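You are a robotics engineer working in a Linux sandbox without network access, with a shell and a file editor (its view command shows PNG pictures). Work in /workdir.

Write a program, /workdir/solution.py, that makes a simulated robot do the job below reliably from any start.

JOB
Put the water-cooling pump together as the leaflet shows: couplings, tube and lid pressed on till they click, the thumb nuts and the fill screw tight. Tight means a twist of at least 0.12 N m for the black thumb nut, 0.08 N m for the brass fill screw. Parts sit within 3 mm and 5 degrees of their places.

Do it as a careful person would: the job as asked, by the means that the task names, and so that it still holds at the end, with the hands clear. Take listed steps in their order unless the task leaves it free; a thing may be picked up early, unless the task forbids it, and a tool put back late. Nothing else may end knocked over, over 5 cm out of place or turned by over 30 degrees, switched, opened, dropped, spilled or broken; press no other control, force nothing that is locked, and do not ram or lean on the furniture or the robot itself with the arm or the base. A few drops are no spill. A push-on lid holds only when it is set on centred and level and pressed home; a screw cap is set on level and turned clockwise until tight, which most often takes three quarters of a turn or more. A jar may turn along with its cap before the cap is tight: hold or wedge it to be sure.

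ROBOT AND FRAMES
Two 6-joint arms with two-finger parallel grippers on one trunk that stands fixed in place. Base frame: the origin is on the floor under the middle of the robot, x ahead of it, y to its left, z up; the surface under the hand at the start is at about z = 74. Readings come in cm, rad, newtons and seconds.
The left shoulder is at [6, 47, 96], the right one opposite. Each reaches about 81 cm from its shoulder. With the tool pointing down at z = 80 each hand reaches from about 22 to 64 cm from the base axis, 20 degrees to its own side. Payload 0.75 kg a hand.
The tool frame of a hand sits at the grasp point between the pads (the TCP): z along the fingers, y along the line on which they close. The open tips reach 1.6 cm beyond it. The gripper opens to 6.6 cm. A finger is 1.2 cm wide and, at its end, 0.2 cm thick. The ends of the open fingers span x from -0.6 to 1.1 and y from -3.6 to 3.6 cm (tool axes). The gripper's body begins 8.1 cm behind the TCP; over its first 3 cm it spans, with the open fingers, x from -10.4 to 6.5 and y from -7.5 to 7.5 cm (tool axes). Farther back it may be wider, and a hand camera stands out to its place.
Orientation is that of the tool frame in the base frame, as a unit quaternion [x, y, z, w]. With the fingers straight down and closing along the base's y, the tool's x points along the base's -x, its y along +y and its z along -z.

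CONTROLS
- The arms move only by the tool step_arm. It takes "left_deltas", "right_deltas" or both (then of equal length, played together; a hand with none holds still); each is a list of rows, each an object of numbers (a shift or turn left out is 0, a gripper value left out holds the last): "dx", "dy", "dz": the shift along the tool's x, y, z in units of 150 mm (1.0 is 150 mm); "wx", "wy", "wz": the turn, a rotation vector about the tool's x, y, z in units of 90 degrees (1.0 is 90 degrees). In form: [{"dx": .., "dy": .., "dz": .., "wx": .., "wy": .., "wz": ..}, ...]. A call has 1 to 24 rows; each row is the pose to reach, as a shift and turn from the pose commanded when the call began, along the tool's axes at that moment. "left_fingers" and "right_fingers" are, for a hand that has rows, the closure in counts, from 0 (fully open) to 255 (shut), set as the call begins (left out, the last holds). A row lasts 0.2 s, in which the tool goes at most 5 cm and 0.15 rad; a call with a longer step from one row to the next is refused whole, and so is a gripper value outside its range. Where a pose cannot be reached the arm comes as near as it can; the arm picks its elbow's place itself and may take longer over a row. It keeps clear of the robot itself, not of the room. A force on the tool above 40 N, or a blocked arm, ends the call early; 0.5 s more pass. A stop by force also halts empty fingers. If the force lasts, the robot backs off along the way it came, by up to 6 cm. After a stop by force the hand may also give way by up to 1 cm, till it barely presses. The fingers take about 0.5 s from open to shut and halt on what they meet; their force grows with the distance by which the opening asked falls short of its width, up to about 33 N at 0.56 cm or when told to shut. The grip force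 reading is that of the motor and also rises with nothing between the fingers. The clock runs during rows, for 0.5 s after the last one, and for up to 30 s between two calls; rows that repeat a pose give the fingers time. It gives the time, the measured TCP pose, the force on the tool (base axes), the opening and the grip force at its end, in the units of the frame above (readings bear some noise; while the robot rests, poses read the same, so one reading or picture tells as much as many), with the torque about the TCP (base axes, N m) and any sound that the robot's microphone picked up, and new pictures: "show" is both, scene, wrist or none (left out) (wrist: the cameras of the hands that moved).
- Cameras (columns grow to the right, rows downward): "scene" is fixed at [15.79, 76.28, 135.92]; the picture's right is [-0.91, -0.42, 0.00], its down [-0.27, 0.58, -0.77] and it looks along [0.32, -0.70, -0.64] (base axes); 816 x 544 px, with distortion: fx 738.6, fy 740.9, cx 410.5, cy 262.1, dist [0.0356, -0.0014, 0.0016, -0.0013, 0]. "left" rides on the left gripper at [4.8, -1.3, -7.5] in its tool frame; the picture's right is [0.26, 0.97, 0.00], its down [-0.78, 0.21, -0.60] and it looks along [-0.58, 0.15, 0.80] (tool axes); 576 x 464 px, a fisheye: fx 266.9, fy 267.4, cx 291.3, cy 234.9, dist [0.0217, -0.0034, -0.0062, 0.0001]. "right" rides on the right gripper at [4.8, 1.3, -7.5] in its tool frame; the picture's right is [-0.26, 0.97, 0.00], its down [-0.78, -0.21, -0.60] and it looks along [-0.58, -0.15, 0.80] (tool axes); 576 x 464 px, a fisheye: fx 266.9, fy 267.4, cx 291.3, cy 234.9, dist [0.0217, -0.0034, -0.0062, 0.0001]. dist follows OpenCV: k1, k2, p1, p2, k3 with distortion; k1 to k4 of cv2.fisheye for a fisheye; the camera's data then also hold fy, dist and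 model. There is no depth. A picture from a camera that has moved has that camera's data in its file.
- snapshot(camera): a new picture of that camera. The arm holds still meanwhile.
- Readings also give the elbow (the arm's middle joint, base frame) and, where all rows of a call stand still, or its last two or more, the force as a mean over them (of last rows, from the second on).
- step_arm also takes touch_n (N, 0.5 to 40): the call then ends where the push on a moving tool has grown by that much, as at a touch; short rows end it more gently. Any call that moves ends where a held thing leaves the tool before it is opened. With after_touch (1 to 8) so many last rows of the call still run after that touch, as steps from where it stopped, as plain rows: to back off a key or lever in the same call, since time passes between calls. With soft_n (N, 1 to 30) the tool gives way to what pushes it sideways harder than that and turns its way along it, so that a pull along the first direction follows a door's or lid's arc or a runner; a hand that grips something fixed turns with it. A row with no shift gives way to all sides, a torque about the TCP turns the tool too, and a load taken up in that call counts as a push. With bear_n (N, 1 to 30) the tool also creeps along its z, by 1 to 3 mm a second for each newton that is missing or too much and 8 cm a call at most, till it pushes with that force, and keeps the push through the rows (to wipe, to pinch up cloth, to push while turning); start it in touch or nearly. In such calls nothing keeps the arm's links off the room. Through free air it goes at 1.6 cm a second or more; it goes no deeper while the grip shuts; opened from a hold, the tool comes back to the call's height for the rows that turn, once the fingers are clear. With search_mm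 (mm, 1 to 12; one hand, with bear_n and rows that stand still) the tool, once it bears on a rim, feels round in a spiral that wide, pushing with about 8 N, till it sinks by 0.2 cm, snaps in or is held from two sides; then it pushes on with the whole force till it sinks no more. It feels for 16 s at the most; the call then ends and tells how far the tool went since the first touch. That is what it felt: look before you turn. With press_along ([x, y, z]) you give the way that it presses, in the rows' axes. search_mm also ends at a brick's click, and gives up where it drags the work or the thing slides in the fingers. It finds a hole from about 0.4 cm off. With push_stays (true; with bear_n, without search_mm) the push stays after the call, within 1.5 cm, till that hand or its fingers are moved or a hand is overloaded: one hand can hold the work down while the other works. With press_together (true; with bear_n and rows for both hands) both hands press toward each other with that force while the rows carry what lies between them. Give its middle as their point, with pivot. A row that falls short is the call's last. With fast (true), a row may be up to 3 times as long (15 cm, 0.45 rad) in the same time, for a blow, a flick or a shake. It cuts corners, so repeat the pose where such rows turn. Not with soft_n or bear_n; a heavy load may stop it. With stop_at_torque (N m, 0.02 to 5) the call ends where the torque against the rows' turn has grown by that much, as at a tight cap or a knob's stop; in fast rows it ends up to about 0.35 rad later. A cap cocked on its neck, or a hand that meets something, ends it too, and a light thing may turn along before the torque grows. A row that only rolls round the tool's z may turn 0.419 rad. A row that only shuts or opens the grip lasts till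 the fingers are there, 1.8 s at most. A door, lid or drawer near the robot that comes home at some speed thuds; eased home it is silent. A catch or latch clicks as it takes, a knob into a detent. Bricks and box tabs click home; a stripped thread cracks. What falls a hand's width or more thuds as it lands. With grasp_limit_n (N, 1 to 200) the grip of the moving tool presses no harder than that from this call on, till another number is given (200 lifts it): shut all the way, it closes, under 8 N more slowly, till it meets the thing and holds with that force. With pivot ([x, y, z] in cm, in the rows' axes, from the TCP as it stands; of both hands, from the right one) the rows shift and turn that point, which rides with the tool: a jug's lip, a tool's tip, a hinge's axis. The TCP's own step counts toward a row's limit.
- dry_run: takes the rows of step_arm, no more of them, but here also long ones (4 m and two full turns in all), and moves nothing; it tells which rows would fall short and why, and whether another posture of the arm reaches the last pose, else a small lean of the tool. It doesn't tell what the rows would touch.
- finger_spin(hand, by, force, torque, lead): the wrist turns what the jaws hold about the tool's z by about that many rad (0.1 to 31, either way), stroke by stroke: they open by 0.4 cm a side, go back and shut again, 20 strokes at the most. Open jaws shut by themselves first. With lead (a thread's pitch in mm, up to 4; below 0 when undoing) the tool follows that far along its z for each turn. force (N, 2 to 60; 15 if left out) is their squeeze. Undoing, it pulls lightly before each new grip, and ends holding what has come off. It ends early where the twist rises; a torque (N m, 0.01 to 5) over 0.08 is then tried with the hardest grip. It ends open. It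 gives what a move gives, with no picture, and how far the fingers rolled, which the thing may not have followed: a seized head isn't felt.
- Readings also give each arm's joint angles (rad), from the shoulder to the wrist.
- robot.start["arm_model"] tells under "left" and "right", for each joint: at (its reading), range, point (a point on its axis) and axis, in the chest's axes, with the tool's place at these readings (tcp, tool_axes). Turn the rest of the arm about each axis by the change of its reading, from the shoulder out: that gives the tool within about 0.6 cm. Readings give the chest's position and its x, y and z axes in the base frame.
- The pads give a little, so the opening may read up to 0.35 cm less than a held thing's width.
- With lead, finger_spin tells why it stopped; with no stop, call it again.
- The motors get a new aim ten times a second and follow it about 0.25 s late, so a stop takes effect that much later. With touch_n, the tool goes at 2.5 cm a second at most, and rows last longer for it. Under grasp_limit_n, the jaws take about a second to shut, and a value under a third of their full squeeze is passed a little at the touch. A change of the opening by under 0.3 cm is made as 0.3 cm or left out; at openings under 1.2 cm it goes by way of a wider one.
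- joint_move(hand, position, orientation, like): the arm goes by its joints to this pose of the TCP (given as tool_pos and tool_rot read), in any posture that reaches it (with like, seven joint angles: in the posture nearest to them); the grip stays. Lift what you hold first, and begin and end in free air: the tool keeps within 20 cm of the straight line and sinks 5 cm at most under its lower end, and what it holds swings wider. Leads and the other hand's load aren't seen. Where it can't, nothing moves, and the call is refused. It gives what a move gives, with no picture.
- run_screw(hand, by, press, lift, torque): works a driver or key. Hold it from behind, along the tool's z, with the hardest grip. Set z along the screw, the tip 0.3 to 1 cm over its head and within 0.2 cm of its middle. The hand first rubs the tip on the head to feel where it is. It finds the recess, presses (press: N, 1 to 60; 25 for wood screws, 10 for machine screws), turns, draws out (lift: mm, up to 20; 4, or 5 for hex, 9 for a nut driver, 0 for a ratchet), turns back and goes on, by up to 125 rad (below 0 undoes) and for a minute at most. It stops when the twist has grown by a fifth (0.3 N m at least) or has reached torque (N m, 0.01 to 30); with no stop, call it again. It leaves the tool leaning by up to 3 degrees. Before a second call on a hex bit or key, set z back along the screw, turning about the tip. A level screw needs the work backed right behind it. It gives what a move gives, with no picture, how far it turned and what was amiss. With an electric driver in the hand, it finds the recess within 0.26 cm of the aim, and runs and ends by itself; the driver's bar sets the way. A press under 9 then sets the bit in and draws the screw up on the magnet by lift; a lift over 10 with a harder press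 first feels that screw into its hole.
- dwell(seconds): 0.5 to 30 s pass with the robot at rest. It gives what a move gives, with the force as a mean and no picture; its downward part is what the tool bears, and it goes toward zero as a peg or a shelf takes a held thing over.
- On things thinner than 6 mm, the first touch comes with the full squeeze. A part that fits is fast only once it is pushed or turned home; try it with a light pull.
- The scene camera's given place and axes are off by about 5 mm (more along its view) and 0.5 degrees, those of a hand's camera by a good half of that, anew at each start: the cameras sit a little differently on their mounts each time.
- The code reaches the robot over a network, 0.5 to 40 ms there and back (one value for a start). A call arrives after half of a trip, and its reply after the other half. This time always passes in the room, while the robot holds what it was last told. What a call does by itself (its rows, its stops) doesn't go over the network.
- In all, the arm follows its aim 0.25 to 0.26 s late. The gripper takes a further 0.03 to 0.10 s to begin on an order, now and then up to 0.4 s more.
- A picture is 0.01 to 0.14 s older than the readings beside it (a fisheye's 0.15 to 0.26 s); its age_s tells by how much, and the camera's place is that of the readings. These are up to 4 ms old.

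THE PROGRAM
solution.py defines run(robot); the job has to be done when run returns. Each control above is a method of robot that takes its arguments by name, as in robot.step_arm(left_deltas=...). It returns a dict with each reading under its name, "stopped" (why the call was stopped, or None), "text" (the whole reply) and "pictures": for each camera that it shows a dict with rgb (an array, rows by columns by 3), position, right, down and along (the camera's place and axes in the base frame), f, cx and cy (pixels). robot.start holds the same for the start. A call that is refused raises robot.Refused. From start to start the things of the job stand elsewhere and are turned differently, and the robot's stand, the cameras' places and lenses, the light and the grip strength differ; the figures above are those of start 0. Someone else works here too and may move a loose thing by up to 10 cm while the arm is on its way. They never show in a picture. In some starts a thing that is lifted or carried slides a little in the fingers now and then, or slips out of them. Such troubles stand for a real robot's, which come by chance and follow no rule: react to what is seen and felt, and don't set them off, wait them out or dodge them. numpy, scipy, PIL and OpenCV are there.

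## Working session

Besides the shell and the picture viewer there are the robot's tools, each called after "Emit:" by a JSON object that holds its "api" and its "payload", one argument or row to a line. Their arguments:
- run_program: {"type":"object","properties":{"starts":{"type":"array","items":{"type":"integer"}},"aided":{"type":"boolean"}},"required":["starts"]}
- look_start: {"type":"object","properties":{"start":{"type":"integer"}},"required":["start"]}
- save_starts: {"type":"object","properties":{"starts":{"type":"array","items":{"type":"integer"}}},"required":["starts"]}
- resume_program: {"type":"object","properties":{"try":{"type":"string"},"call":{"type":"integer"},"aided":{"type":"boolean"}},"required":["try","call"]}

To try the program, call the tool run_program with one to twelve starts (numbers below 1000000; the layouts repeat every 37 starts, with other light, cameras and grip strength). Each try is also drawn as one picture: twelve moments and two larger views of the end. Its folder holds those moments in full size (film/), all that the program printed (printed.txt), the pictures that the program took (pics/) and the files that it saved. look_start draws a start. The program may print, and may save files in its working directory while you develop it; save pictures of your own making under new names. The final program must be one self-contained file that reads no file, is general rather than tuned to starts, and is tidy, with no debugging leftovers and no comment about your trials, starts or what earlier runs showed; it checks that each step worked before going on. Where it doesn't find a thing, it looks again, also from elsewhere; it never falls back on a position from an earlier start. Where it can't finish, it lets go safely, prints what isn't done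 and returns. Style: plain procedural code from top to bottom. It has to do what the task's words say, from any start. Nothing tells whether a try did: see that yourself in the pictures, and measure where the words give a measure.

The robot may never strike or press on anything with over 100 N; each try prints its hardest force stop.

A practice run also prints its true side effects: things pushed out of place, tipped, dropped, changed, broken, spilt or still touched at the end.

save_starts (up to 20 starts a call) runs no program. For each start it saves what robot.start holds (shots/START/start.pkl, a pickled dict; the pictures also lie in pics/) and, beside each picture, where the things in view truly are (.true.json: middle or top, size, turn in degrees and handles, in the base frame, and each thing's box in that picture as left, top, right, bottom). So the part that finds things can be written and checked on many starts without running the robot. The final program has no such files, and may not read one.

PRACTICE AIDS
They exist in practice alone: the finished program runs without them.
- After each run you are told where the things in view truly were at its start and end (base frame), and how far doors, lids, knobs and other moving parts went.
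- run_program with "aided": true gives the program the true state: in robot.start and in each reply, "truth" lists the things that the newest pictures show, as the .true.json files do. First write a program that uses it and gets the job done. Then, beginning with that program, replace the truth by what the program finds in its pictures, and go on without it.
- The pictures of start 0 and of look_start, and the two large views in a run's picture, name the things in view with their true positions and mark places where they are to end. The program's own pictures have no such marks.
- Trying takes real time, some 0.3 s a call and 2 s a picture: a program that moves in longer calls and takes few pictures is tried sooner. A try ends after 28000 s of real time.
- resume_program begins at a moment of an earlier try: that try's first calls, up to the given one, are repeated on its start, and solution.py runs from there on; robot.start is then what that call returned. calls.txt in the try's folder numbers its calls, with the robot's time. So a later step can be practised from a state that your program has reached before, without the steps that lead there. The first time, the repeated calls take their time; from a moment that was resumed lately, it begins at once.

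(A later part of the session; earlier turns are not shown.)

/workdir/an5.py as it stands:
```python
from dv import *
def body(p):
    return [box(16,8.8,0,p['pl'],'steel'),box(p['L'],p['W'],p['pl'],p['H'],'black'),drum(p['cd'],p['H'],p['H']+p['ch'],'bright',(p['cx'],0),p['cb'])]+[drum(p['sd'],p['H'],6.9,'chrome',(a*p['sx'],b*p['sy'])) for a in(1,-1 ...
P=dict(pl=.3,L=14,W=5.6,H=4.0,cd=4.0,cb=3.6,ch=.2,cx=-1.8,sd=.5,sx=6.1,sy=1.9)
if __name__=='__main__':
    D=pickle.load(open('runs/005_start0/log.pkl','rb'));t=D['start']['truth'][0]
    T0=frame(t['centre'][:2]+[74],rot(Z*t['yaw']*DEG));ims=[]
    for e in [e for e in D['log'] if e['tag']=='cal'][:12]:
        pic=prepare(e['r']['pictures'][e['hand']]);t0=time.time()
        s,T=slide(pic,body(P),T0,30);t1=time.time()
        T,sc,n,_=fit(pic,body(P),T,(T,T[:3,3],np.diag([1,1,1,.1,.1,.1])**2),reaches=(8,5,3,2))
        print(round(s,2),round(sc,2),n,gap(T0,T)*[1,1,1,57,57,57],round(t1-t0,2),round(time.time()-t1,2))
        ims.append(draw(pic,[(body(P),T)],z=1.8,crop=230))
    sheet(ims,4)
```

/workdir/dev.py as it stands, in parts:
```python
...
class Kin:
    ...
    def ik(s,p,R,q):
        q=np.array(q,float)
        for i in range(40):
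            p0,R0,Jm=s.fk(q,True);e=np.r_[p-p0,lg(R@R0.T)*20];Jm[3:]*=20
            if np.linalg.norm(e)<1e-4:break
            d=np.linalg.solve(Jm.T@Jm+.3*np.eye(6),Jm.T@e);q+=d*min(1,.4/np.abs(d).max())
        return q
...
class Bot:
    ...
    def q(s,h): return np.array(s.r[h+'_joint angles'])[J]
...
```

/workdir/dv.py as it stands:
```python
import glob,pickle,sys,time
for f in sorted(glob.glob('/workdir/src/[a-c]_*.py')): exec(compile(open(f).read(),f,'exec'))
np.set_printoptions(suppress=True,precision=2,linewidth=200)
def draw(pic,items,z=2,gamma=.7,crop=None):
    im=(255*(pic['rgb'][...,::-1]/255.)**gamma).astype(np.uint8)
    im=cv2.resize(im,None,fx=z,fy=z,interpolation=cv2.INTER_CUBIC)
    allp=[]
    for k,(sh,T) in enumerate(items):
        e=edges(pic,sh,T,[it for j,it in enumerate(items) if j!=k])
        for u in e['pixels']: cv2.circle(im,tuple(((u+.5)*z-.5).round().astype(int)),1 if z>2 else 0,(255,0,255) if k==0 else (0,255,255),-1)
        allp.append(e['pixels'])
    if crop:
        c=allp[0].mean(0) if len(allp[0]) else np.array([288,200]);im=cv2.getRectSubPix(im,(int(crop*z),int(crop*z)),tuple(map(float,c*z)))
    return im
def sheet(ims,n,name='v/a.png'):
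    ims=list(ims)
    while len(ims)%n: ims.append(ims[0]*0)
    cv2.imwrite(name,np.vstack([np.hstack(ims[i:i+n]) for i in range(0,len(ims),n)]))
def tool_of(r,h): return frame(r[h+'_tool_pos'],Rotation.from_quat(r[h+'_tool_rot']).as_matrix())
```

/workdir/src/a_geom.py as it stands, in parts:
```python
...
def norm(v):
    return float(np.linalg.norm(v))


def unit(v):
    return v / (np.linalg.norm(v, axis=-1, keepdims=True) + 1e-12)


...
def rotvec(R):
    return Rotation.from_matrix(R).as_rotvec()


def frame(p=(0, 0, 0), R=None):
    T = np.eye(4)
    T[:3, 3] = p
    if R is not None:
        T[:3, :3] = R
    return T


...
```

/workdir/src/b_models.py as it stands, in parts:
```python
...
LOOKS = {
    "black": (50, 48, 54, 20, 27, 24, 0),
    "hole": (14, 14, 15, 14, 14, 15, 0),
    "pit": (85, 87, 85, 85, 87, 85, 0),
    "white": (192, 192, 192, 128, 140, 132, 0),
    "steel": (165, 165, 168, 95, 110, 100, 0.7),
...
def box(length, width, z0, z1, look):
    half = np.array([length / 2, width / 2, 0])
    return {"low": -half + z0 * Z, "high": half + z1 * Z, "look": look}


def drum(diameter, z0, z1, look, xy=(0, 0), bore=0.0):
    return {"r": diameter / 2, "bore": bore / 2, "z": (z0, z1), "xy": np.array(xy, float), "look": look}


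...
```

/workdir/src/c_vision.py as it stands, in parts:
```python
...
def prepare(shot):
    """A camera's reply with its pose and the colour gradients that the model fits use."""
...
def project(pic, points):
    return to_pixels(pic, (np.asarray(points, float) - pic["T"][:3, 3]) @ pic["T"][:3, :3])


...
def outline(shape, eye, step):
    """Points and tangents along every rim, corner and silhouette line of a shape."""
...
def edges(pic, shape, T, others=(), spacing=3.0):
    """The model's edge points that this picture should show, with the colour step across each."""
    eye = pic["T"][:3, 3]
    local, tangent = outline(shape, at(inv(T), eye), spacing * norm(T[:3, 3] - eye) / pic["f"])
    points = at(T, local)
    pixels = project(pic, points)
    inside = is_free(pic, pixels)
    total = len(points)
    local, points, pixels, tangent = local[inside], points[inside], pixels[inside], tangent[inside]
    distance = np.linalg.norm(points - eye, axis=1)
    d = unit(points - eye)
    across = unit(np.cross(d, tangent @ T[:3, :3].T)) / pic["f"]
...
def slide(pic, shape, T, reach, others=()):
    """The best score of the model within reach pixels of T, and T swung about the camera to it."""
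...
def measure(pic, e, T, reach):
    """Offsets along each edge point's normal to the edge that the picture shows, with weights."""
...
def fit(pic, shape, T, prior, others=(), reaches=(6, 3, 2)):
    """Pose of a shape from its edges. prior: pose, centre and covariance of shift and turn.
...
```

View /workdir/v/a.png

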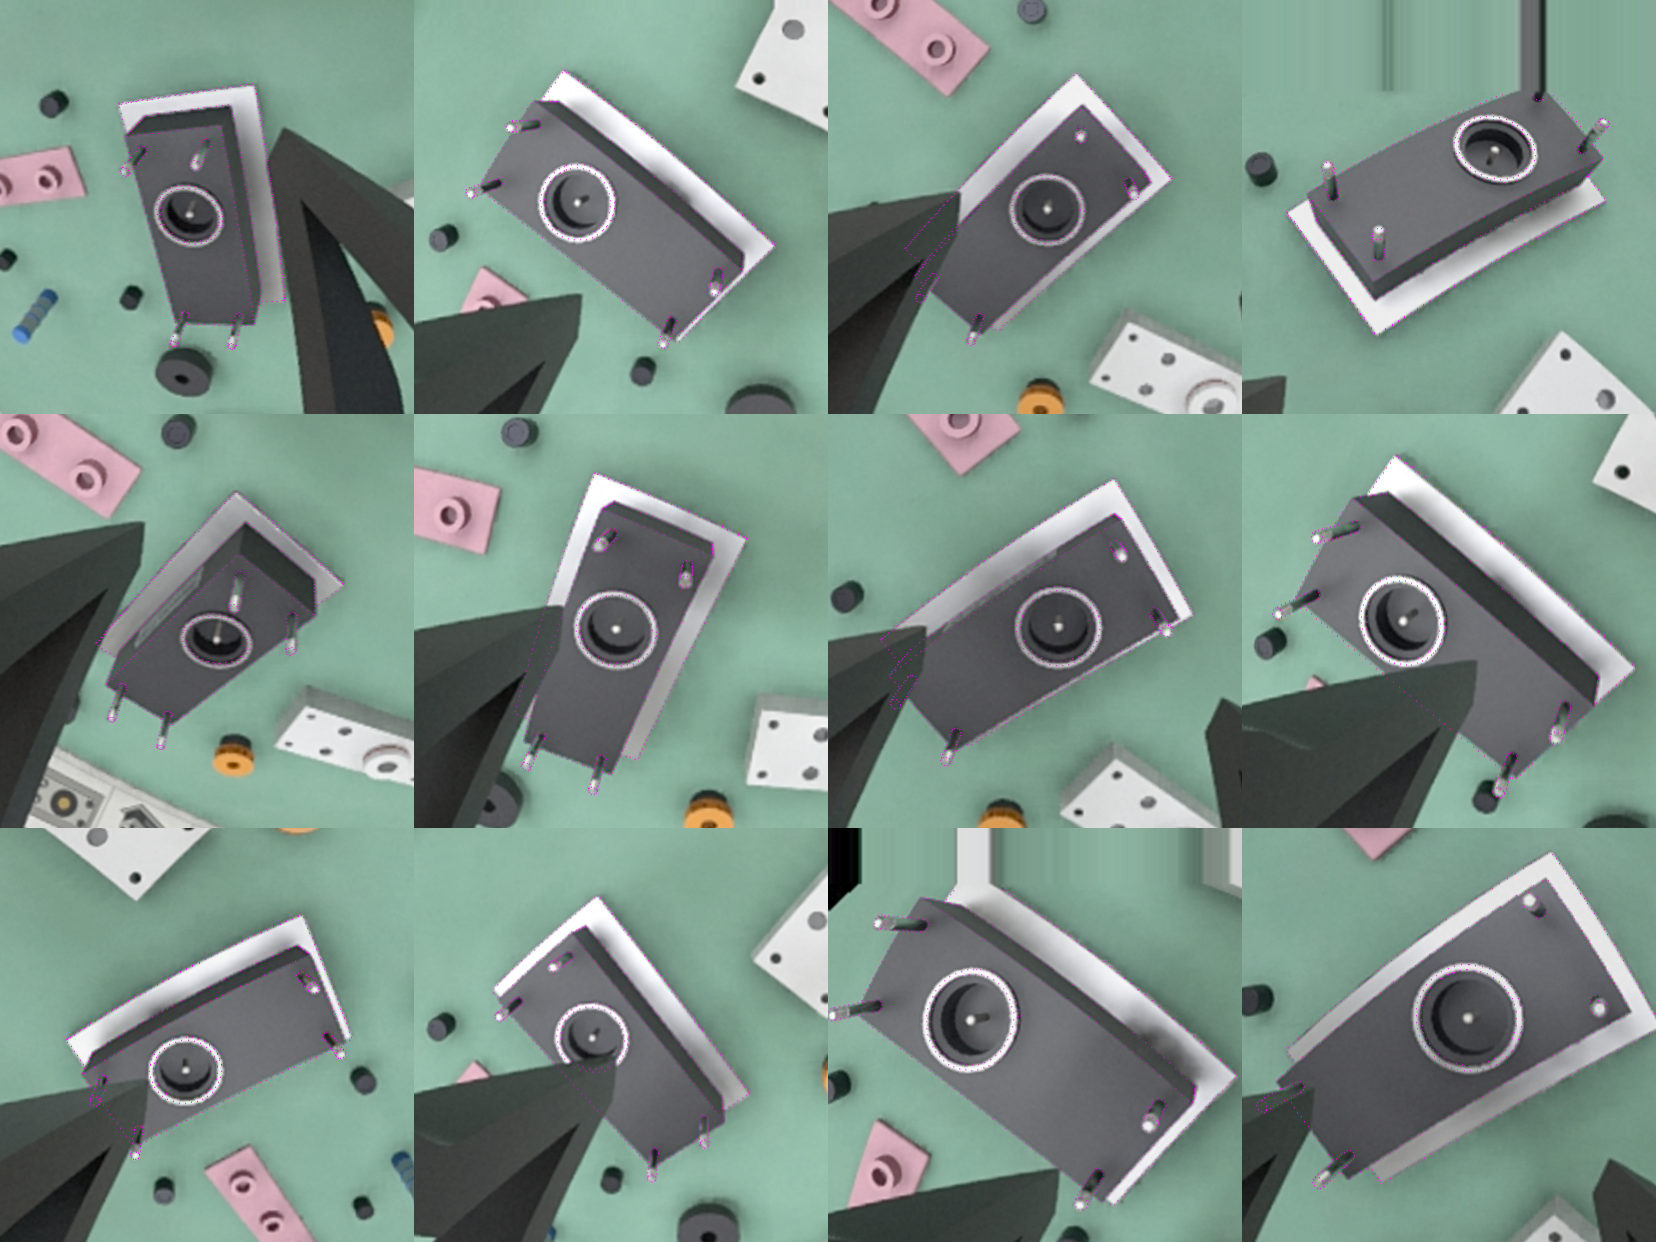

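```bash
cd /workdir; python3 - <<'E'
s=open('src/c_vision.py').read()
s=s.replace('''    eye = pic["T"][:3, 3]
    local, tangent = outline(shape, at(inv(T), eye), spacing''','''    if callable(shape):
        return shape(pic, T)
    eye = pic["T"][:3, 3]
    local, tangent = outline(shape, at(inv(T), eye), spacing''')
open('src/c_vision.py','w').write(s)
E
cat > an6.py <<'E'
from dv import *
P=dict(xa=.62,xb=-.6,t=.25,xd=-2.1,yd=.6,zd=-4.8,xo=2.0,yo=2.0,zo=-3.2,ya=0.,yb=0.)
def fpts(p,w):
    pts=[];tan=[];ins=[]
    for s in (1,-1):
        f=lambda x,y,z:np.array([x,s*(w/2+y),z])
        for a,b,n,hi in ((f(p['xa'],p['ya'],1.6),f(p['xb'],p['yb'],1.6),8,.85),(f(p['xb'],p['yb'],1.6),f(p['xd'],p['yd'],p['zd']),16,.7),(f(p['xa'],p['t'],1.6),f(p['xo'],p['yo'],p['zo']),16,.7)):
            k=np.linspace(.12 if n==8 else .03,hi,n);pts.append(a+np.outer(k,b-a));tan.append(np.tile(unit(b-a),(n,1)));ins.append(np.tile(f(0,.5,-1),(n,1)))
    return np.vstack(pts),np.vstack(tan),np.vstack(ins)
def fedges(p,w):
    def g(pic,T):
        L,t,ins=fpts(p,w);u=project(pic,at(T,L));al=project(pic,at(T,L+.01*t))-u;n=unit(al[:,::-1]*[1,-1]);n*=np.sign(((u-project(pic,at(T,ins)))*n).sum(1,keepdims=True))
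        return dict(local=L,pixels=u,normal=n,step=np.tile([1.,0,0],(len(L),1)),contrast=np.full(len(L),80.),gloss=np.zeros(len(L)),inside=1)
    return g
data=[]
for s in list(range(39)):
    d=pickle.load(open(f'shots/{s}/start.pkl','rb'))
    for h in ('left','right'):
        pic=prepare(d['pictures'][h]);pic['T']=inv(tool_of(d,h))@pic['T'];data.append([h,[(pic,6.6)],np.eye(4)])
for s in (0,2,7,27):
    D=pickle.load(open(f'runs/005_start{s}/log.pkl','rb'))
    for h in ('left','right'):
        l=[]
        for e in [e for e in D['log'] if e['tag']=='fing' and e['hand']==h][:4]:
            pic=prepare(e['r']['pictures'][h]);pic['T']=inv(tool_of(e['r'],h))@pic['T'];l.append((pic,e['r'][h+'_gripper_width']))
        for x in l: x[0]['T']=l[0][0]['T']
        data.append([h,l,np.eye(4)])
cov=np.diag([.2,.2,.2,.005,.005,.005])**2
keys=[k for k in P if k not in('zd','zo')]
for it in range(7):
    A=np.eye(len(keys))*1;bb=np.zeros(len(keys));sc=[];rs=[]
    for d in data:
        h,l,T=d;pic,w=l[0];eye=pic['T'][:3,3]
        if it<3: T=slide(pic,fedges(P,w),np.eye(4),18)[1]
        T,s,n,_=fit(pic,fedges(P,w),T,(np.eye(4),eye,cov),reaches=(8,4,2) if it<3 else (3,2));d[2]=T;sc.append(s)
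        Js=[];os=[];ws=[]
        for pic,w in l:
            e=fedges(P,w)(pic,T);u,off,wt=measure(pic,e,T,8 if it<3 else 3);pts=at(T,e['local'])
            slope=np.stack([((project(pic,pts+.01*a)-u)*e['normal']).sum(1)/.01 for a in(X,Y,Z)],1)
            Jp=np.stack([((at(T,fpts({**P,k:P[k]+1e-3},w)[0])-pts)*slope).sum(1)/1e-3 for k in keys],1)
            Js.append(np.c_[slope,np.cross(pts-eye,slope),Jp]);os.append(off);ws.append(wt/(1+(off/(4 if it<3 else 1))**2)**2)
        Jm=np.vstack(Js);o=np.hstack(os);wt=np.hstack(ws)*2;rs.append(np.sqrt((wt*o*o).sum()/wt.sum()))
        H=(Jm.T*wt)@Jm;g=(Jm.T*wt)@o;S=np.linalg.inv(cov);H[:6,:6]+=S;g[:6]+=S@np.r_[eye-at(T,eye),-rotvec(T[:3,:3])]
        K=H[6:,:6]@np.linalg.inv(H[:6,:6]);A+=H[6:,6:]-K@H[:6,6:];bb+=g[6:]-K@g[:6]
    dp=np.linalg.solve(A,bb)
    for k,v in zip(keys,dp):P[k]=round(float(P[k]+v),3)
    G=np.array([gap(np.eye(4),d[2]) for d in data])*[1,1,1,57,57,57]
    print(P,np.round([np.mean(sc),np.min(sc),np.mean(rs)],2),G.mean(0),G.std(0))
print(G[-8:]);print(np.abs(G).max(0))
sheet([draw(d[1][-1][0],[(fedges(P,d[1][-1][1]),d[2])],z=1.5,crop=280) for d in data[-4:]+data[:4]],4)
E
python3 an6.py
```

```text
{'xa': 0.865, 'xb': -0.18, 't': 0.281, 'xd': -2.314, 'yd': 0.604, 'zd': -4.8, 'xo': 1.875, 'yo': 2.335, 'zo': -3.2, 'ya': -0.034, 'yb': 0.011} [0.5  0.31 1.42] [ 0.13 -0.01  0.01  0.02  0.17 -0.01] [0.21 0.2  0.21 0.12 0.04 0.14]
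{'xa': 0.869, 'xb': -0.09, 't': 0.242, 'xd': -2.376, 'yd': 0.62, 'zd': -4.8, 'xo': 1.866, 'yo': 2.206, 'zo': -3.2, 'ya': -0.006, 'yb': -0.012} [0.95 0.67 0.42] [-0.   -0.02 -0.08  0.03  0.22  0.01] [0.21 0.19 0.22 0.15 0.11 0.27]
{'xa': 0.876, 'xb': -0.085, 't': 0.237, 'xd': -2.365, 'yd': 0.616, 'zd': -4.8, 'xo': 1.866, 'yo': 2.224, 'zo': -3.2, 'ya': -0.004, 'yb': -0.011} [0.95 0.66 0.34] [ 0.01 -0.01 -0.04  0.03  0.01  0.02] [0.2  0.19 0.22 0.16 0.12 0.28]
{'xa': 0.875, 'xb': -0.088, 't': 0.234, 'xd': -2.358, 'yd': 0.611, 'zd': -4.8, 'xo': 1.867, 'yo': 2.214, 'zo': -3.2, 'ya': -0.002, 'yb': -0.009} [0.95 0.66 0.18] [-0.   -0.01 -0.04  0.03  0.    0.02] [0.2  0.19 0.22 0.15 0.12 0.28]
{'xa': 0.875, 'xb': -0.089, 't': 0.232, 'xd': -2.357, 'yd': 0.611, 'zd': -4.8, 'xo': 1.867, 'yo': 2.212, 'zo': -3.2, 'ya': -0.002, 'yb': -0.008} [0.95 0.67 0.18] [-0.   -0.01 -0.03  0.03 -0.    0.03] [0.2  0.19 0.23 0.15 0.11 0.28]
{'xa': 0.875, 'xb': -0.089, 't': 0.232, 'xd': -2.356, 'yd': 0.611, 'zd': -4.8, 'xo': 1.867, 'yo': 2.21, 'zo': -3.2, 'ya': -0.002, 'yb': -0.008} [0.95 0.67 0.18] [-0.   -0.01 -0.03  0.03  0.    0.03] [0.2  0.19 0.23 0.15 0.11 0.28]
{'xa': 0.875, 'xb': -0.089, 't': 0.232, 'xd': -2.356, 'yd': 0.611, 'zd': -4.8, 'xo': 1.868, 'yo': 2.21, 'zo': -3.2, 'ya': -0.002, 'yb': -0.008} [0.95 0.67 0.18] [-0.   -0.01 -0.03  0.03 -0.    0.03] [0.2  0.19 0.23 0.15 0.11 0.28]
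[[-0.02  0.04  0.17  0.12  0.12 -0.12]
 [-0.03  0.14 -0.22 -0.07  0.06 -0.09]
 [ 0.04  0.19  0.01 -0.02  0.06  0.11]
 [ 0.02 -0.04 -0.09  0.01 -0.01  0.11]
 [-0.1   0.29  0.35 -0.04 -0.02  0.03]
 [ 0.04  0.07  0.2  -0.03  0.15  0.08]
 [-0.35  0.12 -0.02 -0.05 -0.09  0.28]
 [ 0.17 -0.23 -0.4   0.14 -0.2   0.07]]
[0.72 0.43 0.49 0.4  0.26 1.1 ]
```

```bash
cd /workdir; cat >> src/c_vision.py <<'E'

def finger_edges(width):
    """The outline of both finger tips at this opening, as a model in the tool frame."""
    def model(pic, T):
        local, tangent, inner = [], [], []
        for side in (1, -1):
            mirror, out = np.array([1, side, 1]), np.array([0, width / 2, 0])
            for a, b, count, start, end in FINGER_LINES:
                a, b = (np.array(a) + out) * mirror, (np.array(b) + out) * mirror
                local += list(a + np.outer(np.linspace(start, end, count), b - a))
                tangent += [unit(b - a)] * count
                inner += [(np.array([0, 0.5, -1]) + out) * mirror] * count
        local, n = np.array(local), len(local)
        pixels = project(pic, at(T, local))
        normal = unit((project(pic, at(T, local + 0.01 * np.array(tangent))) - pixels)[:, ::-1] * [1, -1])
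        normal *= np.sign(((pixels - project(pic, at(T, inner))) * normal).sum(1, keepdims=True))
        return {"local": local, "pixels": pixels, "normal": normal, "step": np.tile(X, (n, 1)),
                "contrast": np.full(n, 80.0), "gloss": np.zeros(n), "inside": 1.0}
    return model


def hull_mask(pic, points, grow):
    """The pixels covered by the convex body with these corners."""
    points = np.asarray(points, float)
    k = np.linspace(0, 1, 6)[:, None, None, None]
    dense = (points[:, None] * k + points[None] * (1 - k)).reshape(-1, 3)
    mask = np.zeros(pic["free"].shape, np.uint8)
    hull = cv2.convexHull(np.round(project(pic, dense)).astype(np.int32))
    cv2.fillConvexPoly(mask, hull, 1)
    if grow:
        cv2.polylines(mask, [hull], True, 1, 2 * grow)
    return mask > 0


def hide_fingers(pic, tool, width):
    for side in (1, -1):
        for piece, grow in zip(FINGER_BODIES, (3, 6, 6)):
            corners = (np.array(piece) + [0, width / 2, 0]) * [1, side, 1]
            pic["free"][hull_mask(pic, at(tool, corners), grow)] = 0
    pic["free"][385:] = 0

E
cat >> src/b_models.py <<'E'

# The finger on the tool's +y side, with y counted from its pad.
FINGER_LINES = [((0.875, 0, 1.6), (-0.09, 0, 1.6), 8, 0.12, 0.85),
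                ((-0.09, 0, 1.6), (-2.356, 0.61, -4.8), 16, 0.03, 0.7),
                ((0.875, 0.23, 1.6), (1.868, 2.21, -3.2), 16, 0.03, 0.7)]
FINGER_BODIES = [[(0.875, 0, 1.6), (-0.09, 0, 1.6), (0.875, 0.23, 1.6), (-0.09, 0.23, 1.6), (1.9, 0.5, -3.4),
                  (1.9, 2.25, -3.3), (-2.36, 0.61, -4.8), (-2.36, 2.6, -4.8)],
                 [(x, y, z) for y in (0.6, 2.6) for x, z in ((1.9, -3.4), (2.65, -4.0), (2.85, -4.8), (1, -5))],
                 [(x, y, z) for y in (0.6, 3.0) for x, z in ((2.4, -5.2), (2.4, -7.5), (-2.3, -7.5), (-2.3, -4.8))]]

E
cat >> dv.py <<'E'
def mount_of(pic,tool,w):
    cov=np.diag([.25,.25,.25,.005,.005,.005])**2
    T=slide(pic,finger_edges(w),tool,20)[1]
    T,s,n,_=fit(pic,finger_edges(w),T,(tool,pic['T'][:3,3],cov),reaches=(8,4,2))
    return inv(T)@pic['T'],s
def load(run,tags=None):
    D=pickle.load(open(f'runs/{run}/log.pkl','rb'));M={};out=[]
    for h in ('left','right'):
        c=[mount_of(prepare(r['pictures'][h]),tool_of(r,h),6.6) for r in [D['start']]+[e['r'] for e in D['log'] if h in e['r'].get('pictures',{}) and e['r'].get(h+'_gripper_width',0)>6.5][:5]]
        M[h]=max(c,key=lambda x:x[1])[0]
    for e in D['log']:
        h=e['hand']
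        if h in e['r'].get('pictures',{}) and (tags is None or any(t in (e['tag'] or '') for t in tags)):
            e['shot']=e['r']['pictures'][h];e['mount']=M[h];e['start']=D['start'];e['run']=run;out.append(e)
    return out
def pic_of(e):
    pic=prepare(e['shot']);hide_fingers(pic,pic['T']@inv(e['mount']),e['r'][e['hand']+'_gripper_width']);return pic
def bundle(model,P,keys,items,iters=4,intr=False,minscore=.55):
    # items: dict(e,T,cov,[others],[centre])
    groups=sorted({(i['e']['run'],i['e']['hand']) for i in items}) if intr else []
    I={g:np.zeros(3) for g in groups};nk=len(keys);N=nk+3*len(groups)+1
    for it in range(iters):
        A=np.eye(N)*10;A[nk:-1,nk:-1]*=.002;bb=np.zeros(N);sc=[];rs=[];sh=model(P)
        for i in items:
            pic=pic_of(i['e']);g=(i['e']['run'],i['e']['hand'])
            if intr: pic['f']+=I[g][0];pic['fy']+=I[g][0];pic['cx']+=I[g][1];pic['cy']+=I[g][2]
            ot=i.get('others',())
            if 'prior' not in i:
                i['prior']=(i['T'],i['T'][:3,3],i['cov']);i['T']=slide(pic,sh,i['T'],i.get('reach',30),ot)[1]
            T,s,n,_=fit(pic,sh,i['T'],i['prior'],ot,reaches=(7,4,2) if it<2 else (3,2));i['T']=T;i['score']=s;sc.append(s)
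            if s<minscore*(.6 if it<2 else 1): continue
            eye=pic['T'][:3,3];step=3*norm(T[:3,3]-eye)/pic['f'];le=at(inv(T),eye)
            e=edges(pic,sh,T,ot);L0=outline(sh,le,step)[0];idx=np.abs(e['local'][:,None]-L0).sum(2).argmin(1)
            u,off,wt=measure(pic,e,T,4 if it<2 else 2);pts=at(T,e['local'])
            slope=np.stack([((project(pic,pts+.01*a)-u)*e['normal']).sum(1)/.01 for a in(X,Y,Z)],1)
            Jp=np.zeros((len(u),N))
            for j,k in enumerate(keys):
                L1=outline(model({**P,k:P[k]+1e-6}),le,step)[0]
                if len(L1)==len(L0): Jp[:,j]=(((L1-L0)[idx]@T[:3,:3].T)*slope).sum(1)/1e-6
            Jp[np.abs(Jp)>500]=0
            if intr:
                j=nk+3*groups.index(g);Jp[:,j]=((u-[pic['cx'],pic['cy']])*e['normal']).sum(1)/pic['f'];Jp[:,j+1:j+3]=e['normal']
            Jp[:,-1]=np.sign(e['step'][:,0])*(e['gloss']==0)*(1 if intr else 0)
            Jm=np.c_[slope,np.cross(pts-T[:3,3],slope),Jp];wt=wt/(1+(off/(2 if it<2 else .8))**2)**2;rs.append(np.sqrt((wt*off**2).sum()/wt.sum()))
            wt*=min(1,60/wt.sum())/.36
            H=(Jm.T*wt)@Jm;gg=(Jm.T*wt)@off;S=np.linalg.inv(i['cov']);H[:6,:6]+=S;gg[:6]+=S@gap(T,i['prior'][0])
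            K=H[6:,:6]@np.linalg.inv(H[:6,:6]);A+=H[6:,6:]-K@H[:6,6:];bb+=gg[6:]-K@gg[:6]
        dp=np.linalg.solve(A,bb)
        for k,v in zip(keys,dp):P[k]=round(float(P[k]+v),3)
        for j,g in enumerate(groups): I[g]+=dp[nk+3*j:nk+3*j+3]
        if it in(0,iters-2,iters-1): print(P,np.round([np.mean(sc),np.min(sc),np.mean(rs),dp[-1]],2),len(rs))
    if intr: print(I)
    return P
RUNS=[f'005_start{s}' for s in (0,2,7,27)]
def truth_pose(t): return frame(t['centre'][:2]+[74],rot(Z*t['yaw']*DEG))
E
cat > an7.py <<'E'
from dv import *
from an5 import body,P
items=[]
for run in RUNS:
    for e in load(run,['cal']): items.append(dict(e=e,T=truth_pose(e['start']['truth'][0]),cov=np.diag([2,2,2,.1,.1,.1])**2))
P['st']=6.9
def body2(p):
    s=body(p)
    for d in s[3:]: d['z']=(p['H'],p['st'])
    return s
P=bundle(body2,P,[k for k in P if k!='L'],items,iters=5,intr=True)
pickle.dump([dict(run=i['e']['run'],hand=i['e']['hand'],T=i['T'],T0=i['prior'][0],score=i['score'],cam=prepare(i['e']['shot'])['T'],mount=i['e']['mount'],r={k:v for k,v in i['e']['r'].items() if k!='pictures'},start={'arm_model':i['e']['start']['arm_model']}) for i in items],open('cal.pkl','wb'))
ims=[]
for i in items[::40]:
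    pic=pic_of(i['e']);im=draw(pic,[(body2(P),i['T'])],z=1);im[pic['free']==0,2]+=60;ims.append(im)
sheet(ims,3)
E
time python3 an7.py
```

```text
{'pl': 0.014, 'L': 14, 'W': 5.611, 'H': 3.597, 'cd': 4.095, 'cb': 3.568, 'ch': 0.383, 'cx': -1.8, 'sd': 0.46, 'sx': 6.099, 'sy': 1.903, 'st': 6.43} [ 0.86  0.63  0.56 -0.11] 208
{'pl': 0.017, 'L': 14, 'W': 5.624, 'H': 3.567, 'cd': 4.119, 'cb': 3.567, 'ch': 0.415, 'cx': -1.802, 'sd': 0.453, 'sx': 6.105, 'sy': 1.904, 'st': 6.384} [ 0.92  0.39  0.27 -0.11] 204
{'pl': 0.017, 'L': 14, 'W': 5.624, 'H': 3.567, 'cd': 4.119, 'cb': 3.567, 'ch': 0.416, 'cx': -1.802, 'sd': 0.456, 'sx': 6.105, 'sy': 1.904, 'st': 6.382} [ 0.92  0.39  0.27 -0.1 ] 204
{('005_start0', 'left'): array([-6.15, -1.49, -5.8 ]), ('005_start0', 'right'): array([-5.03,  0.74, -5.73]), ('005_start2', 'left'): array([-5.78, -2.4 , -6.62]), ('005_start2', 'right'): array([-2.73, -0.09, -1.42]), ('005_start27', 'left'): array([-3.25,  1.8 , -2.84]), ('005_start27', 'right'): array([-5.06, -0.33,  1.71]), ('005_start7', 'left'): array([-6.01, -0.94, -0.52]), ('005_start7', 'right'): array([-5.46,  8.42, -0.23])}
real	1m7.516s
user	1m15.499s
sys	0m0.416s
```

View /workdir/v/a.png

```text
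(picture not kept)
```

```bash
cd /workdir
cat > an7.py <<'E'
from dv import *
LOOKS['steel']=(165,165,168,84,128,102,.5)
def body(p):
    return [box(p['PL'],p['PW'],p['pl']-.01,p['pl'],'steel'),box(p['L'],p['W'],p['pl'],p['H'],'black'),drum(p['cd'],p['H'],p['H']+p['ch'],'bright',(p['cx'],0),p['cb'])]+[drum(p['sd'],p['H'],6.9,'chrome',(a*p['sx'],b*p['sy'])) for a in(1,-1) for b in (1,-1)]
P=dict(PL=16,PW=8.8,pl=.4,L=14,W=5.6,H=4.0,cd=4.1,cb=3.6,ch=.4,cx=-1.8,sd=.46,sx=6.1,sy=1.9)
items=[]
for run in RUNS:
    for e in load(run,['cal']): items.append(dict(e=e,T=truth_pose(e['start']['truth'][0]),cov=np.diag([2,2,2,.1,.1,.1])**2))
intr=int(sys.argv[1])
P=bundle(body,P,[k for k in P if k!='sx'],items,iters=5,intr=intr,minscore=.8)
pickle.dump([dict(run=i['e']['run'],hand=i['e']['hand'],T=i['T'],T0=i['prior'][0],score=i['score'],cam=prepare(i['e']['shot'])['T'],mount=i['e']['mount'],r={k:v for k,v in i['e']['r'].items() if k!='pictures'},start={'arm_model':i['e']['start']['arm_model']}) for i in items],open(f'cal{intr}.pkl','wb'))
print(np.sort([i['score'] for i in items])[:30])
E
export OPENBLAS_NUM_THREADS=1; python3 an7.py 0 > /tmp/o0 & python3 an7.py 1 > /tmp/o1; wait; cat /tmp/o0 /tmp/o1
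```

```text
{'PL': 15.935, 'PW': 8.715, 'pl': 0.532, 'L': 14.013, 'W': 5.59, 'H': 4.047, 'cd': 4.131, 'cb': 3.537, 'ch': 0.434, 'cx': -1.801, 'sd': 0.44, 'sx': 6.1, 'sy': 1.898} [0.92 0.78 0.42 0.  ] 208
{'PL': 15.92, 'PW': 8.703, 'pl': 0.534, 'L': 14.008, 'W': 5.588, 'H': 4.049, 'cd': 4.135, 'cb': 3.527, 'ch': 0.438, 'cx': -1.802, 'sd': 0.44, 'sx': 6.1, 'sy': 1.896} [0.93 0.82 0.25 0.  ] 208
{'PL': 15.919, 'PW': 8.702, 'pl': 0.533, 'L': 14.007, 'W': 5.588, 'H': 4.048, 'cd': 4.135, 'cb': 3.527, 'ch': 0.438, 'cx': -1.802, 'sd': 0.442, 'sx': 6.1, 'sy': 1.896} [0.93 0.82 0.25 0.  ] 208
[0.82 0.82 0.83 0.86 0.86 0.86 0.87 0.88 0.88 0.88 0.88 0.88 0.88 0.88 0.88 0.89 0.89 0.89 0.89 0.89 0.89 0.89 0.89 0.9  0.9  0.9  0.9  0.9  0.9  0.9 ]
{'PL': 15.956, 'PW': 8.726, 'pl': 0.542, 'L': 14.024, 'W': 5.593, 'H': 4.07, 'cd': 4.113, 'cb': 3.557, 'ch': 0.412, 'cx': -1.803, 'sd': 0.441, 'sx': 6.1, 'sy': 1.898} [ 0.92  0.78  0.42 -0.1 ] 208
{'PL': 15.938, 'PW': 8.712, 'pl': 0.569, 'L': 14.018, 'W': 5.589, 'H': 4.104, 'cd': 4.106, 'cb': 3.56, 'ch': 0.404, 'cx': -1.804, 'sd': 0.448, 'sx': 6.1, 'sy': 1.897} [ 0.93  0.81  0.26 -0.12] 208
{'PL': 15.936, 'PW': 8.71, 'pl': 0.574, 'L': 14.017, 'W': 5.588, 'H': 4.111, 'cd': 4.105, 'cb': 3.561, 'ch': 0.402, 'cx': -1.804, 'sd': 0.452, 'sx': 6.1, 'sy': 1.897} [ 0.93  0.81  0.26 -0.12] 208
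{('005_start0', 'left'): array([-4.29,  0.19, -2.44]), ('005_start0', 'right'): array([-3.99,  1.82, -3.67]), ('005_start2', 'left'): array([-2.66, -0.07, -2.19]), ('005_start2', 'right'): array([0.05, 0.64, 1.32]), ('005_start27', 'left'): array([-1.12,  3.63, -0.67]), ('005_start27', 'right'): array([-2.08, -0.91,  1.41]), ('005_start7', 'left'): array([-2.55, -0.07,  1.46]), ('005_start7', 'right'): array([-4.88,  4.08, -0.89])}
[0.81 0.82 0.83 0.85 0.86 0.86 0.87 0.87 0.87 0.87 0.88 0.88 0.88 0.88 0.88 0.88 0.89 0.89 0.89 0.89 0.89 0.89 0.89 0.89 0.9  0.9  0.9  0.9  0.9  0.9 ]
```

```bash
cd /workdir; cat > an8.py <<'E'
from dv import *
from dev import Kin,J
C=pickle.load(open('cal0.pkl','rb'))
for run in RUNS[:2]:
  for h in ('left','right'):
    c=[i for i in C if i['run']==run and i['hand']==h];K=Kin(c[0]['start'],h);print(run,h)
    rows=[];qp=None
    for i in c:
        tool=i['T0']@inv(i['T'])@i['cam']@inv(i['mount']);q=np.array(i['r'][h+'_joint angles'])[J]
        rd=tool_of(i['r'],h);q=K.ik(rd[:3,3],rd[:3,:3],q);qt=K.ik(tool[:3,3],tool[:3,:3],q)
        if h=='left' and run==RUNS[0] or h=='right' and run==RUNS[1]: print(q,'pitch',round(np.degrees(q[1]+q[2]+q[4]-np.pi)),'dq',np.degrees(qt-q),'dir',np.sign(q-qp).astype(int) if qp is not None else '', gap(rd,tool)*[1,1,1,57.3,57.3,57.3])
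        rows.append(np.degrees(qt-q));qp=q
    print('mean',np.mean(rows,0),'std',np.std(rows,0))
E
python3 an8.py | sed 's/  */ /g'
```

```text
005_start0 left
[0.86 0.26 1.71 0.36 1.12 0.11] pitch -3 dq [-0.97 -0.4 -0.1 2.33 0.65 -1.33] dir [ 0.04 -0.05 0.59 -1.67 1.4 0.4 ]
[ 0.74 0.76 0.81 0.02 1.59 -0.38] pitch 0 dq [-0.64 0.4 -1.38 2.09 1.18 -1.14] dir [-1 1 -1 -1 1 -1] [-0.03 -0.12 0.36 -1.44 1.53 -0.57]
[0.94 0.59 1.06 0.08 1.51 1.47] pitch 1 dq [-1.03 0.01 -0.89 2.49 1.17 -1.2 ] dir [ 1 -1 1 1 -1 1] [ 0.03 0.05 0.54 -1.37 2.12 -0.1 ]
[0.48 1.02 0.53 0.42 1.77 1.22] pitch 10 dq [-0.46 -1.02 0.82 1.39 -0.13 -0.94] dir [-1 1 -1 1 1 -1] [-0.02 0.02 0.8 -1.71 0.07 -0.37]
[ 1.22 0.61 1.17 -0.17 1.39 1.72] pitch 1 dq [-0.84 -1.04 1.02 2.67 -0.42 -1.56] dir [ 1 -1 1 -1 -1 1] [-0.26 0.23 0.27 -1.14 2.4 -0.22]
[ 0.96 0.48 1.36 -0.01 1.31 1.09] pitch 0 dq [-1.06 -0.29 -0.37 2.6 0.86 -1.56] dir [-1 -1 1 1 -1 -1] [-0.04 0.08 0.45 -1.34 2.15 0.16]
[ 0.96 0.7 0.98 -0. 1.47 1.65] pitch 0 dq [-0.63 0.54 -1.95 2.01 1.98 -0.7 ] dir [-1 1 -1 1 1 1] [-0.06 -0.11 0.52 -0.71 1.96 0.08]
[ 0.72 0.7 1.08 -0. 1.36 -0.36] pitch 0 dq [-0.57 0.08 -0.81 1.89 0.98 -1.09] dir [-1 -1 1 1 -1 -1] [-0.06 -0.1 0.35 -1.24 1.4 -0.16]
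[ 0.81 0.5 1.2 -0.03 1.23 -1.47] pitch -12 dq [-0.4 -0.06 -0.63 1.82 0.93 -0.77] dir [ 1 -1 1 -1 -1 -1] [-0.21 -0.11 0.35 -0.96 1.36 -0.12]
[ 0.84 0.47 1.26 -0.14 1.42 -0.01] pitch 0 dq [-0.6 0.05 -0.81 1.97 0.97 -1.31] dir [ 1 -1 1 -1 1 1] [-0.14 -0.08 0.29 -1.03 1.67 -0.28]
[ 0.75 1.01 0.52 -0. 1.62 -0.37] pitch 0 dq [-0.51 -0.47 0.14 1.79 0.19 -0.93] dir [-1 1 -1 1 1 -1] [-0.1 -0.04 0.41 -1.42 1.1 -0.49]
[0.87 0.46 1.58 0.03 0.84 1.48] pitch -15 dq [-0.97 -0.42 -0.1 2.59 0.68 -1.5 ] dir [ 1 -1 1 1 -1 1] [ 0.08 0.17 0.4 -1.19 1.54 0.65]
[ 0.89 0.45 1.45 -0.15 1.31 0.42] pitch 4 dq [-0.82 -0.05 -0.68 2.23 0.99 -1.22] dir [ 1 -1 -1 -1 1 -1] [-0.1 -0.01 0.29 -1.07 1.92 0.45]
[ 0.87 -0.07 2.25 0.11 0.4 -0.16] pitch -32 dq [-0.97 -0.6 0.07 2.95 0.43 -2.11] dir [-1 -1 1 1 -1 -1] [ 0.13 0.23 0.33 -1.03 0.88 0.82]
[ 0.99 0.46 1.42 -0.01 1.26 1.71] pitch 0 dq [-1.15 -0.63 0.06 2.76 0.66 -1.81] dir [ 1 1 -1 -1 1 1] [-0.09 0.18 0.5 -1.41 2.23 0.15]
[ 0.71 0.59 1.31 0.06 1.15 -0.55] pitch -5 dq [-0.55 0.02 -0.77 1.87 1.07 -0.94] dir [-1 1 -1 1 -1 -1] [-0.04 -0.11 0.4 -1.14 1.3 0.12]
[ 0.95 0.37 1.7 -0.01 1.11 -0.25] pitch 3 dq [-0.71 -0.5 0.13 2.22 0.22 -1.26] dir [ 1 -1 1 -1 -1 1] [-0.19 -0.04 0.31 -1.3 1.53 0.52]
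[ 0.57 0.55 1.2 0.07 1.29 -0.53] pitch -6 dq [-0.45 -0.24 -0.63 1.57 0.94 -0.7 ] dir [-1 1 -1 1 1 -1] [-0.09 -0.09 0.57 -1.24 0.82 -0.05]
[ 1.14 0.25 1.78 -0.36 0.84 0.92] pitch -15 dq [-0.87 -0.65 0.13 2.6 0.22 -1.65] dir [ 1 -1 1 -1 -1 1] [-0.05 0.28 0.23 -0.69 1.7 0.55]
[ 0.93 0.3 1.63 -0.17 0.87 0.44] pitch -20 dq [-1.04 -0.37 -0.26 2.83 0.59 -1.89] dir [-1 1 -1 1 1 -1] [ 0.05 0.2 0.3 -1.06 1.69 0.32]
[1.03 0.83 0.67 0.08 1.57 0.65] pitch -4 dq [-1.3 -1.39 1.64 3.16 -0.69 -1.74] dir [ 1 1 -1 1 1 1] [ 0.08 0.26 0.64 -2.12 2.25 -0.57]
[ 0.72 0.46 1.41 0.01 1.28 -0.08] pitch 1 dq [-0.62 0.09 -0.92 1.89 1.18 -1. ] dir [-1 -1 1 -1 -1 -1] [-0.04 -0.13 0.4 -1.17 1.44 0.14]
[ 1.03 0.69 0.96 -0. 1.49 0.09] pitch 0 dq [-1.09 -0.48 -0.04 2.81 0.47 -1.66] dir [ 1 1 -1 -1 1 1] [-0.02 0.12 0.49 -1.54 2.35 -0.36]
[ 0.79 0.71 0.99 -0. 1.44 0.23] pitch 0 dq [-0.67 0.77 -2.09 2.04 1.95 -1.24] dir [-1 1 1 1 -1 1] [ 0.03 -0.14 0.38 -1.02 1.87 -0.36]
[ 0.95 0.08 1.81 -0. 1.26 -0.83] pitch 0 dq [-1.07 -0.02 -0.76 2.57 1.1 -1.64] dir [ 1 -1 1 -1 -1 -1] [-0.13 -0.11 0.41 -1.22 2.16 0.2 ]
[ 0.85 0.89 0.52 -0.04 1.76 0.54] pitch 1 dq [-0.79 -0.69 0.51 2.21 -0.07 -1.25] dir [-1 1 -1 -1 1 1] [-0.06 0.09 0.4 -1.63 1.5 -0.83]
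mean [-0.8 -0.28 -0.33 2.28 0.7 -1.31] std [0.24 0.48 0.82 0.44 0.62 0.37]
005_start0 right
mean [ 0.76 -0.39 0.33 -1.02 -1.11 4.68] std [0.22 0.89 1.72 0.37 1.05 0.41]
005_start2 left
mean [ 0.58 -0.05 -0.35 -0.63 -0.04 0.19] std [0.29 0.66 1.2 0.66 0.81 0.69]
005_start2 right
[ 1.04 0.18 1.86 0.29 0.58 -0.5 ] pitch -30 dq [-1.23 -0.11 -0.57 1.88 2.03 -0.62] dir [ 0.34 -0.42 0.23 -0.15 2.01 -0.98]
[ 1. 0.52 1.23 -0. 1.39 0.81] pitch 0 dq [-0.64 0.72 -1.49 0.97 1.85 0.26] dir [-1 1 -1 -1 1 1] [ 0.18 -0.13 0.15 -0.39 1.39 -1.06]
[ 0.87 0.58 1.22 0.14 1.49 -0.5 ] pitch 8 dq [-0.41 0.24 -0.79 0.79 1.19 0.82] dir [-1 1 -1 1 1 -1] [ 0.03 -0.07 0.26 -0.12 1.01 -1.23]
[ 1.09 0.69 1.03 -0.14 1.19 -1.04] pitch -13 dq [-0.4 0.54 -1.04 0.95 1.57 0.35] dir [ 1 1 -1 -1 -1 -1] [ 0.03 -0.21 -0.08 -0.43 1.35 -1.08]
[ 0.97 0.64 1.18 -0. 1.34 0.27] pitch 1 dq [-0.68 0.44 -1.01 1.08 1.45 0.23] dir [-1 -1 1 1 1 1] [ 0.15 -0.2 0.13 -0.12 1.36 -1.16]
[ 0.82 0.85 0.66 0. 1.63 -1.03] pitch 0 dq [-0.29 2.07 -4.4 0.71 3.32 0.5 ] dir [-1 1 -1 1 1 -1] [ 0.09 0.05 0.26 -0.24 1.19 -0.71]
[ 0.72 0.48 1.63 0.61 0.83 -1.36] pitch -12 dq [-0.99 0.52 -1.21 0.88 1.96 0.48] dir [-1 -1 1 1 -1 -1] [ 0.42 -0.19 0.25 0.37 1.8 -0.88]
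[ 0.94 0.55 1.1 -0.14 1.42 1.11] pitch -4 dq [-0.37 0.62 -1.25 0.7 1.41 0.56] dir [ 1 1 -1 -1 1 1] [ 0.07 -0.09 0.05 -0.14 0.99 -1.16]
[0.82 0.44 1.3 0.14 1.53 0.84] pitch 8 dq [-0.76 0.92 -1.56 0.92 1.59 -0.05] dir [-1 -1 1 1 1 -1] [ 0.32 -0.07 0.14 -0.02 1.32 -0.62]
[ 0.84 0.75 0.82 0. 1.57 -0.9 ] pitch 0 dq [-0.35 1.5 -3.12 0.81 2.65 0.44] dir [ 1 1 -1 -1 1 -1] [ 0.1 0.03 0.19 -0.23 1.29 -0.75]
[ 1.04 0.76 0.74 -0. 1.65 0.21] pitch 0 dq [-0.61 1.53 -3. 1.14 2.56 0.14] dir [ 1 1 -1 -1 1 1] [ 0.17 -0.08 0.1 -0.36 1.53 -0.63]
[0.87 1.01 0.34 0. 1.79 0.86] pitch 0 dq [ -0.55 5.63 -11.68 0.99 6.74 0.24] dir [-1 1 -1 1 1 1] [ 0.17 -0.15 0.24 -0.04 1.27 -0.44]
[ 0.86 0.32 1.58 0.46 0.81 -0.87] pitch -25 dq [-0.85 0.48 -1.3 0.97 2.03 0.6 ] dir [-1 -1 1 1 -1 -1] [ 0.32 -0.14 0.27 0.08 1.9 -0.79]
[ 0.91 0.95 0.52 -0. 1.67 -0.35] pitch 0 dq [-0.52 3.22 -6.41 1.1 4.25 0.24] dir [ 1 1 -1 -1 1 1] [ 0.17 -0.02 0.08 -0.16 1.51 -0.58]
[ 1.13 0.88 0.85 -0.38 1.12 1.1 ] pitch -17 dq [-0.61 -0.11 0.24 1.18 0.35 0.06] dir [ 1 -1 1 -1 -1 1] [ 0.18 -0.4 -0.19 0.11 1.24 -0.98]
[ 1.04 0.29 1.5 -0. 1.35 -0.58] pitch 0 dq [-1.01 0.74 -1.56 1.47 2.07 -0.29] dir [-1 -1 1 1 1 -1] [ 0.23 -0.13 0.24 -0.34 1.88 -1.01]
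[ 0.91 0.68 0.91 -0. 1.56 0.22] pitch 0 dq [-0.48 1.12 -2.29 0.91 2.09 0.33] dir [-1 1 -1 1 1 1] [ 0.14 -0.03 0.16 -0.16 1.28 -0.8 ]
[0.86 0.44 1.43 0.03 1.11 1.38] pitch -9 dq [-0.46 0.52 -1.29 0.68 1.71 0.66] dir [-1 -1 1 1 -1 1] [ 0.15 -0.1 0.18 -0.22 1.21 -1.23]
[0.91 0.46 1.37 0. 1.31 0.46] pitch 0 dq [-0.69 0.5 -1.13 1.02 1.47 0.16] dir [ 1 1 -1 -1 1 -1] [ 0.18 -0.14 0.16 -0.05 1.3 -1.09]
[ 0.93 0.42 1.57 -0.19 0.88 0.59] pitch -15 dq [-0.85 0.29 -0.93 1.55 1.41 -0.56] dir [ 1 -1 1 -1 -1 1] [ 0.27 -0.29 0.09 0.05 1.42 -1.17]
[ 1.09 0.33 1.69 -0.15 1.07 -0.36] pitch -3 dq [-1.13 -0.02 -0.53 1.64 1.45 -0.93] dir [ 1 -1 1 1 1 -1] [ 0.21 -0.43 0.2 -0.23 1.67 -1.09]
[1.02 0.36 1.45 0. 1.33 1.21] pitch 0 dq [-1.05 0.94 -1.91 1.32 2.35 -0.51] dir [-1 1 -1 1 1 1] [ 0.35 -0.15 0.23 -0.48 1.84 -0.81]
[0.84 0.83 0.76 0.23 1.26 1.57] pitch -17 dq [-0.84 1.21 -2.37 1.51 2.16 0.38] dir [-1 1 -1 1 -1 1] [ 0.31 -0.21 0.09 0.33 1.89 -0.69]
[0.96 0.84 0.8 0. 1.49 1.44] pitch -1 dq [-0.6 0.12 -0.41 0.97 0.81 0.26] dir [ 1 1 1 -1 1 -1] [ 0.13 -0.26 0.1 0.13 1.09 -0.92]
[ 1.05 0.38 1.58 -0.01 1.19 0.93] pitch 1 dq [-0.83 0.5 -1.36 1.1 2.19 0.07] dir [ 1 -1 1 -1 -1 -1] [ 0.2 -0.2 0.29 -0.64 1.55 -1.29]
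[ 1.1 0.35 1.56 -0.32 1.29 0.06] pitch 3 dq [-0.59 0.26 -0.51 1. 0.98 0.28] dir [ 1 -1 -1 -1 1 -1] [ 0.05 -0.24 -0.02 -0.15 1.01 -1.48]
mean [-0.68 0.94 -2.03 1.09 2.06 0.16] std [0.25 1.18 2.35 0.3 1.21 0.42]
```

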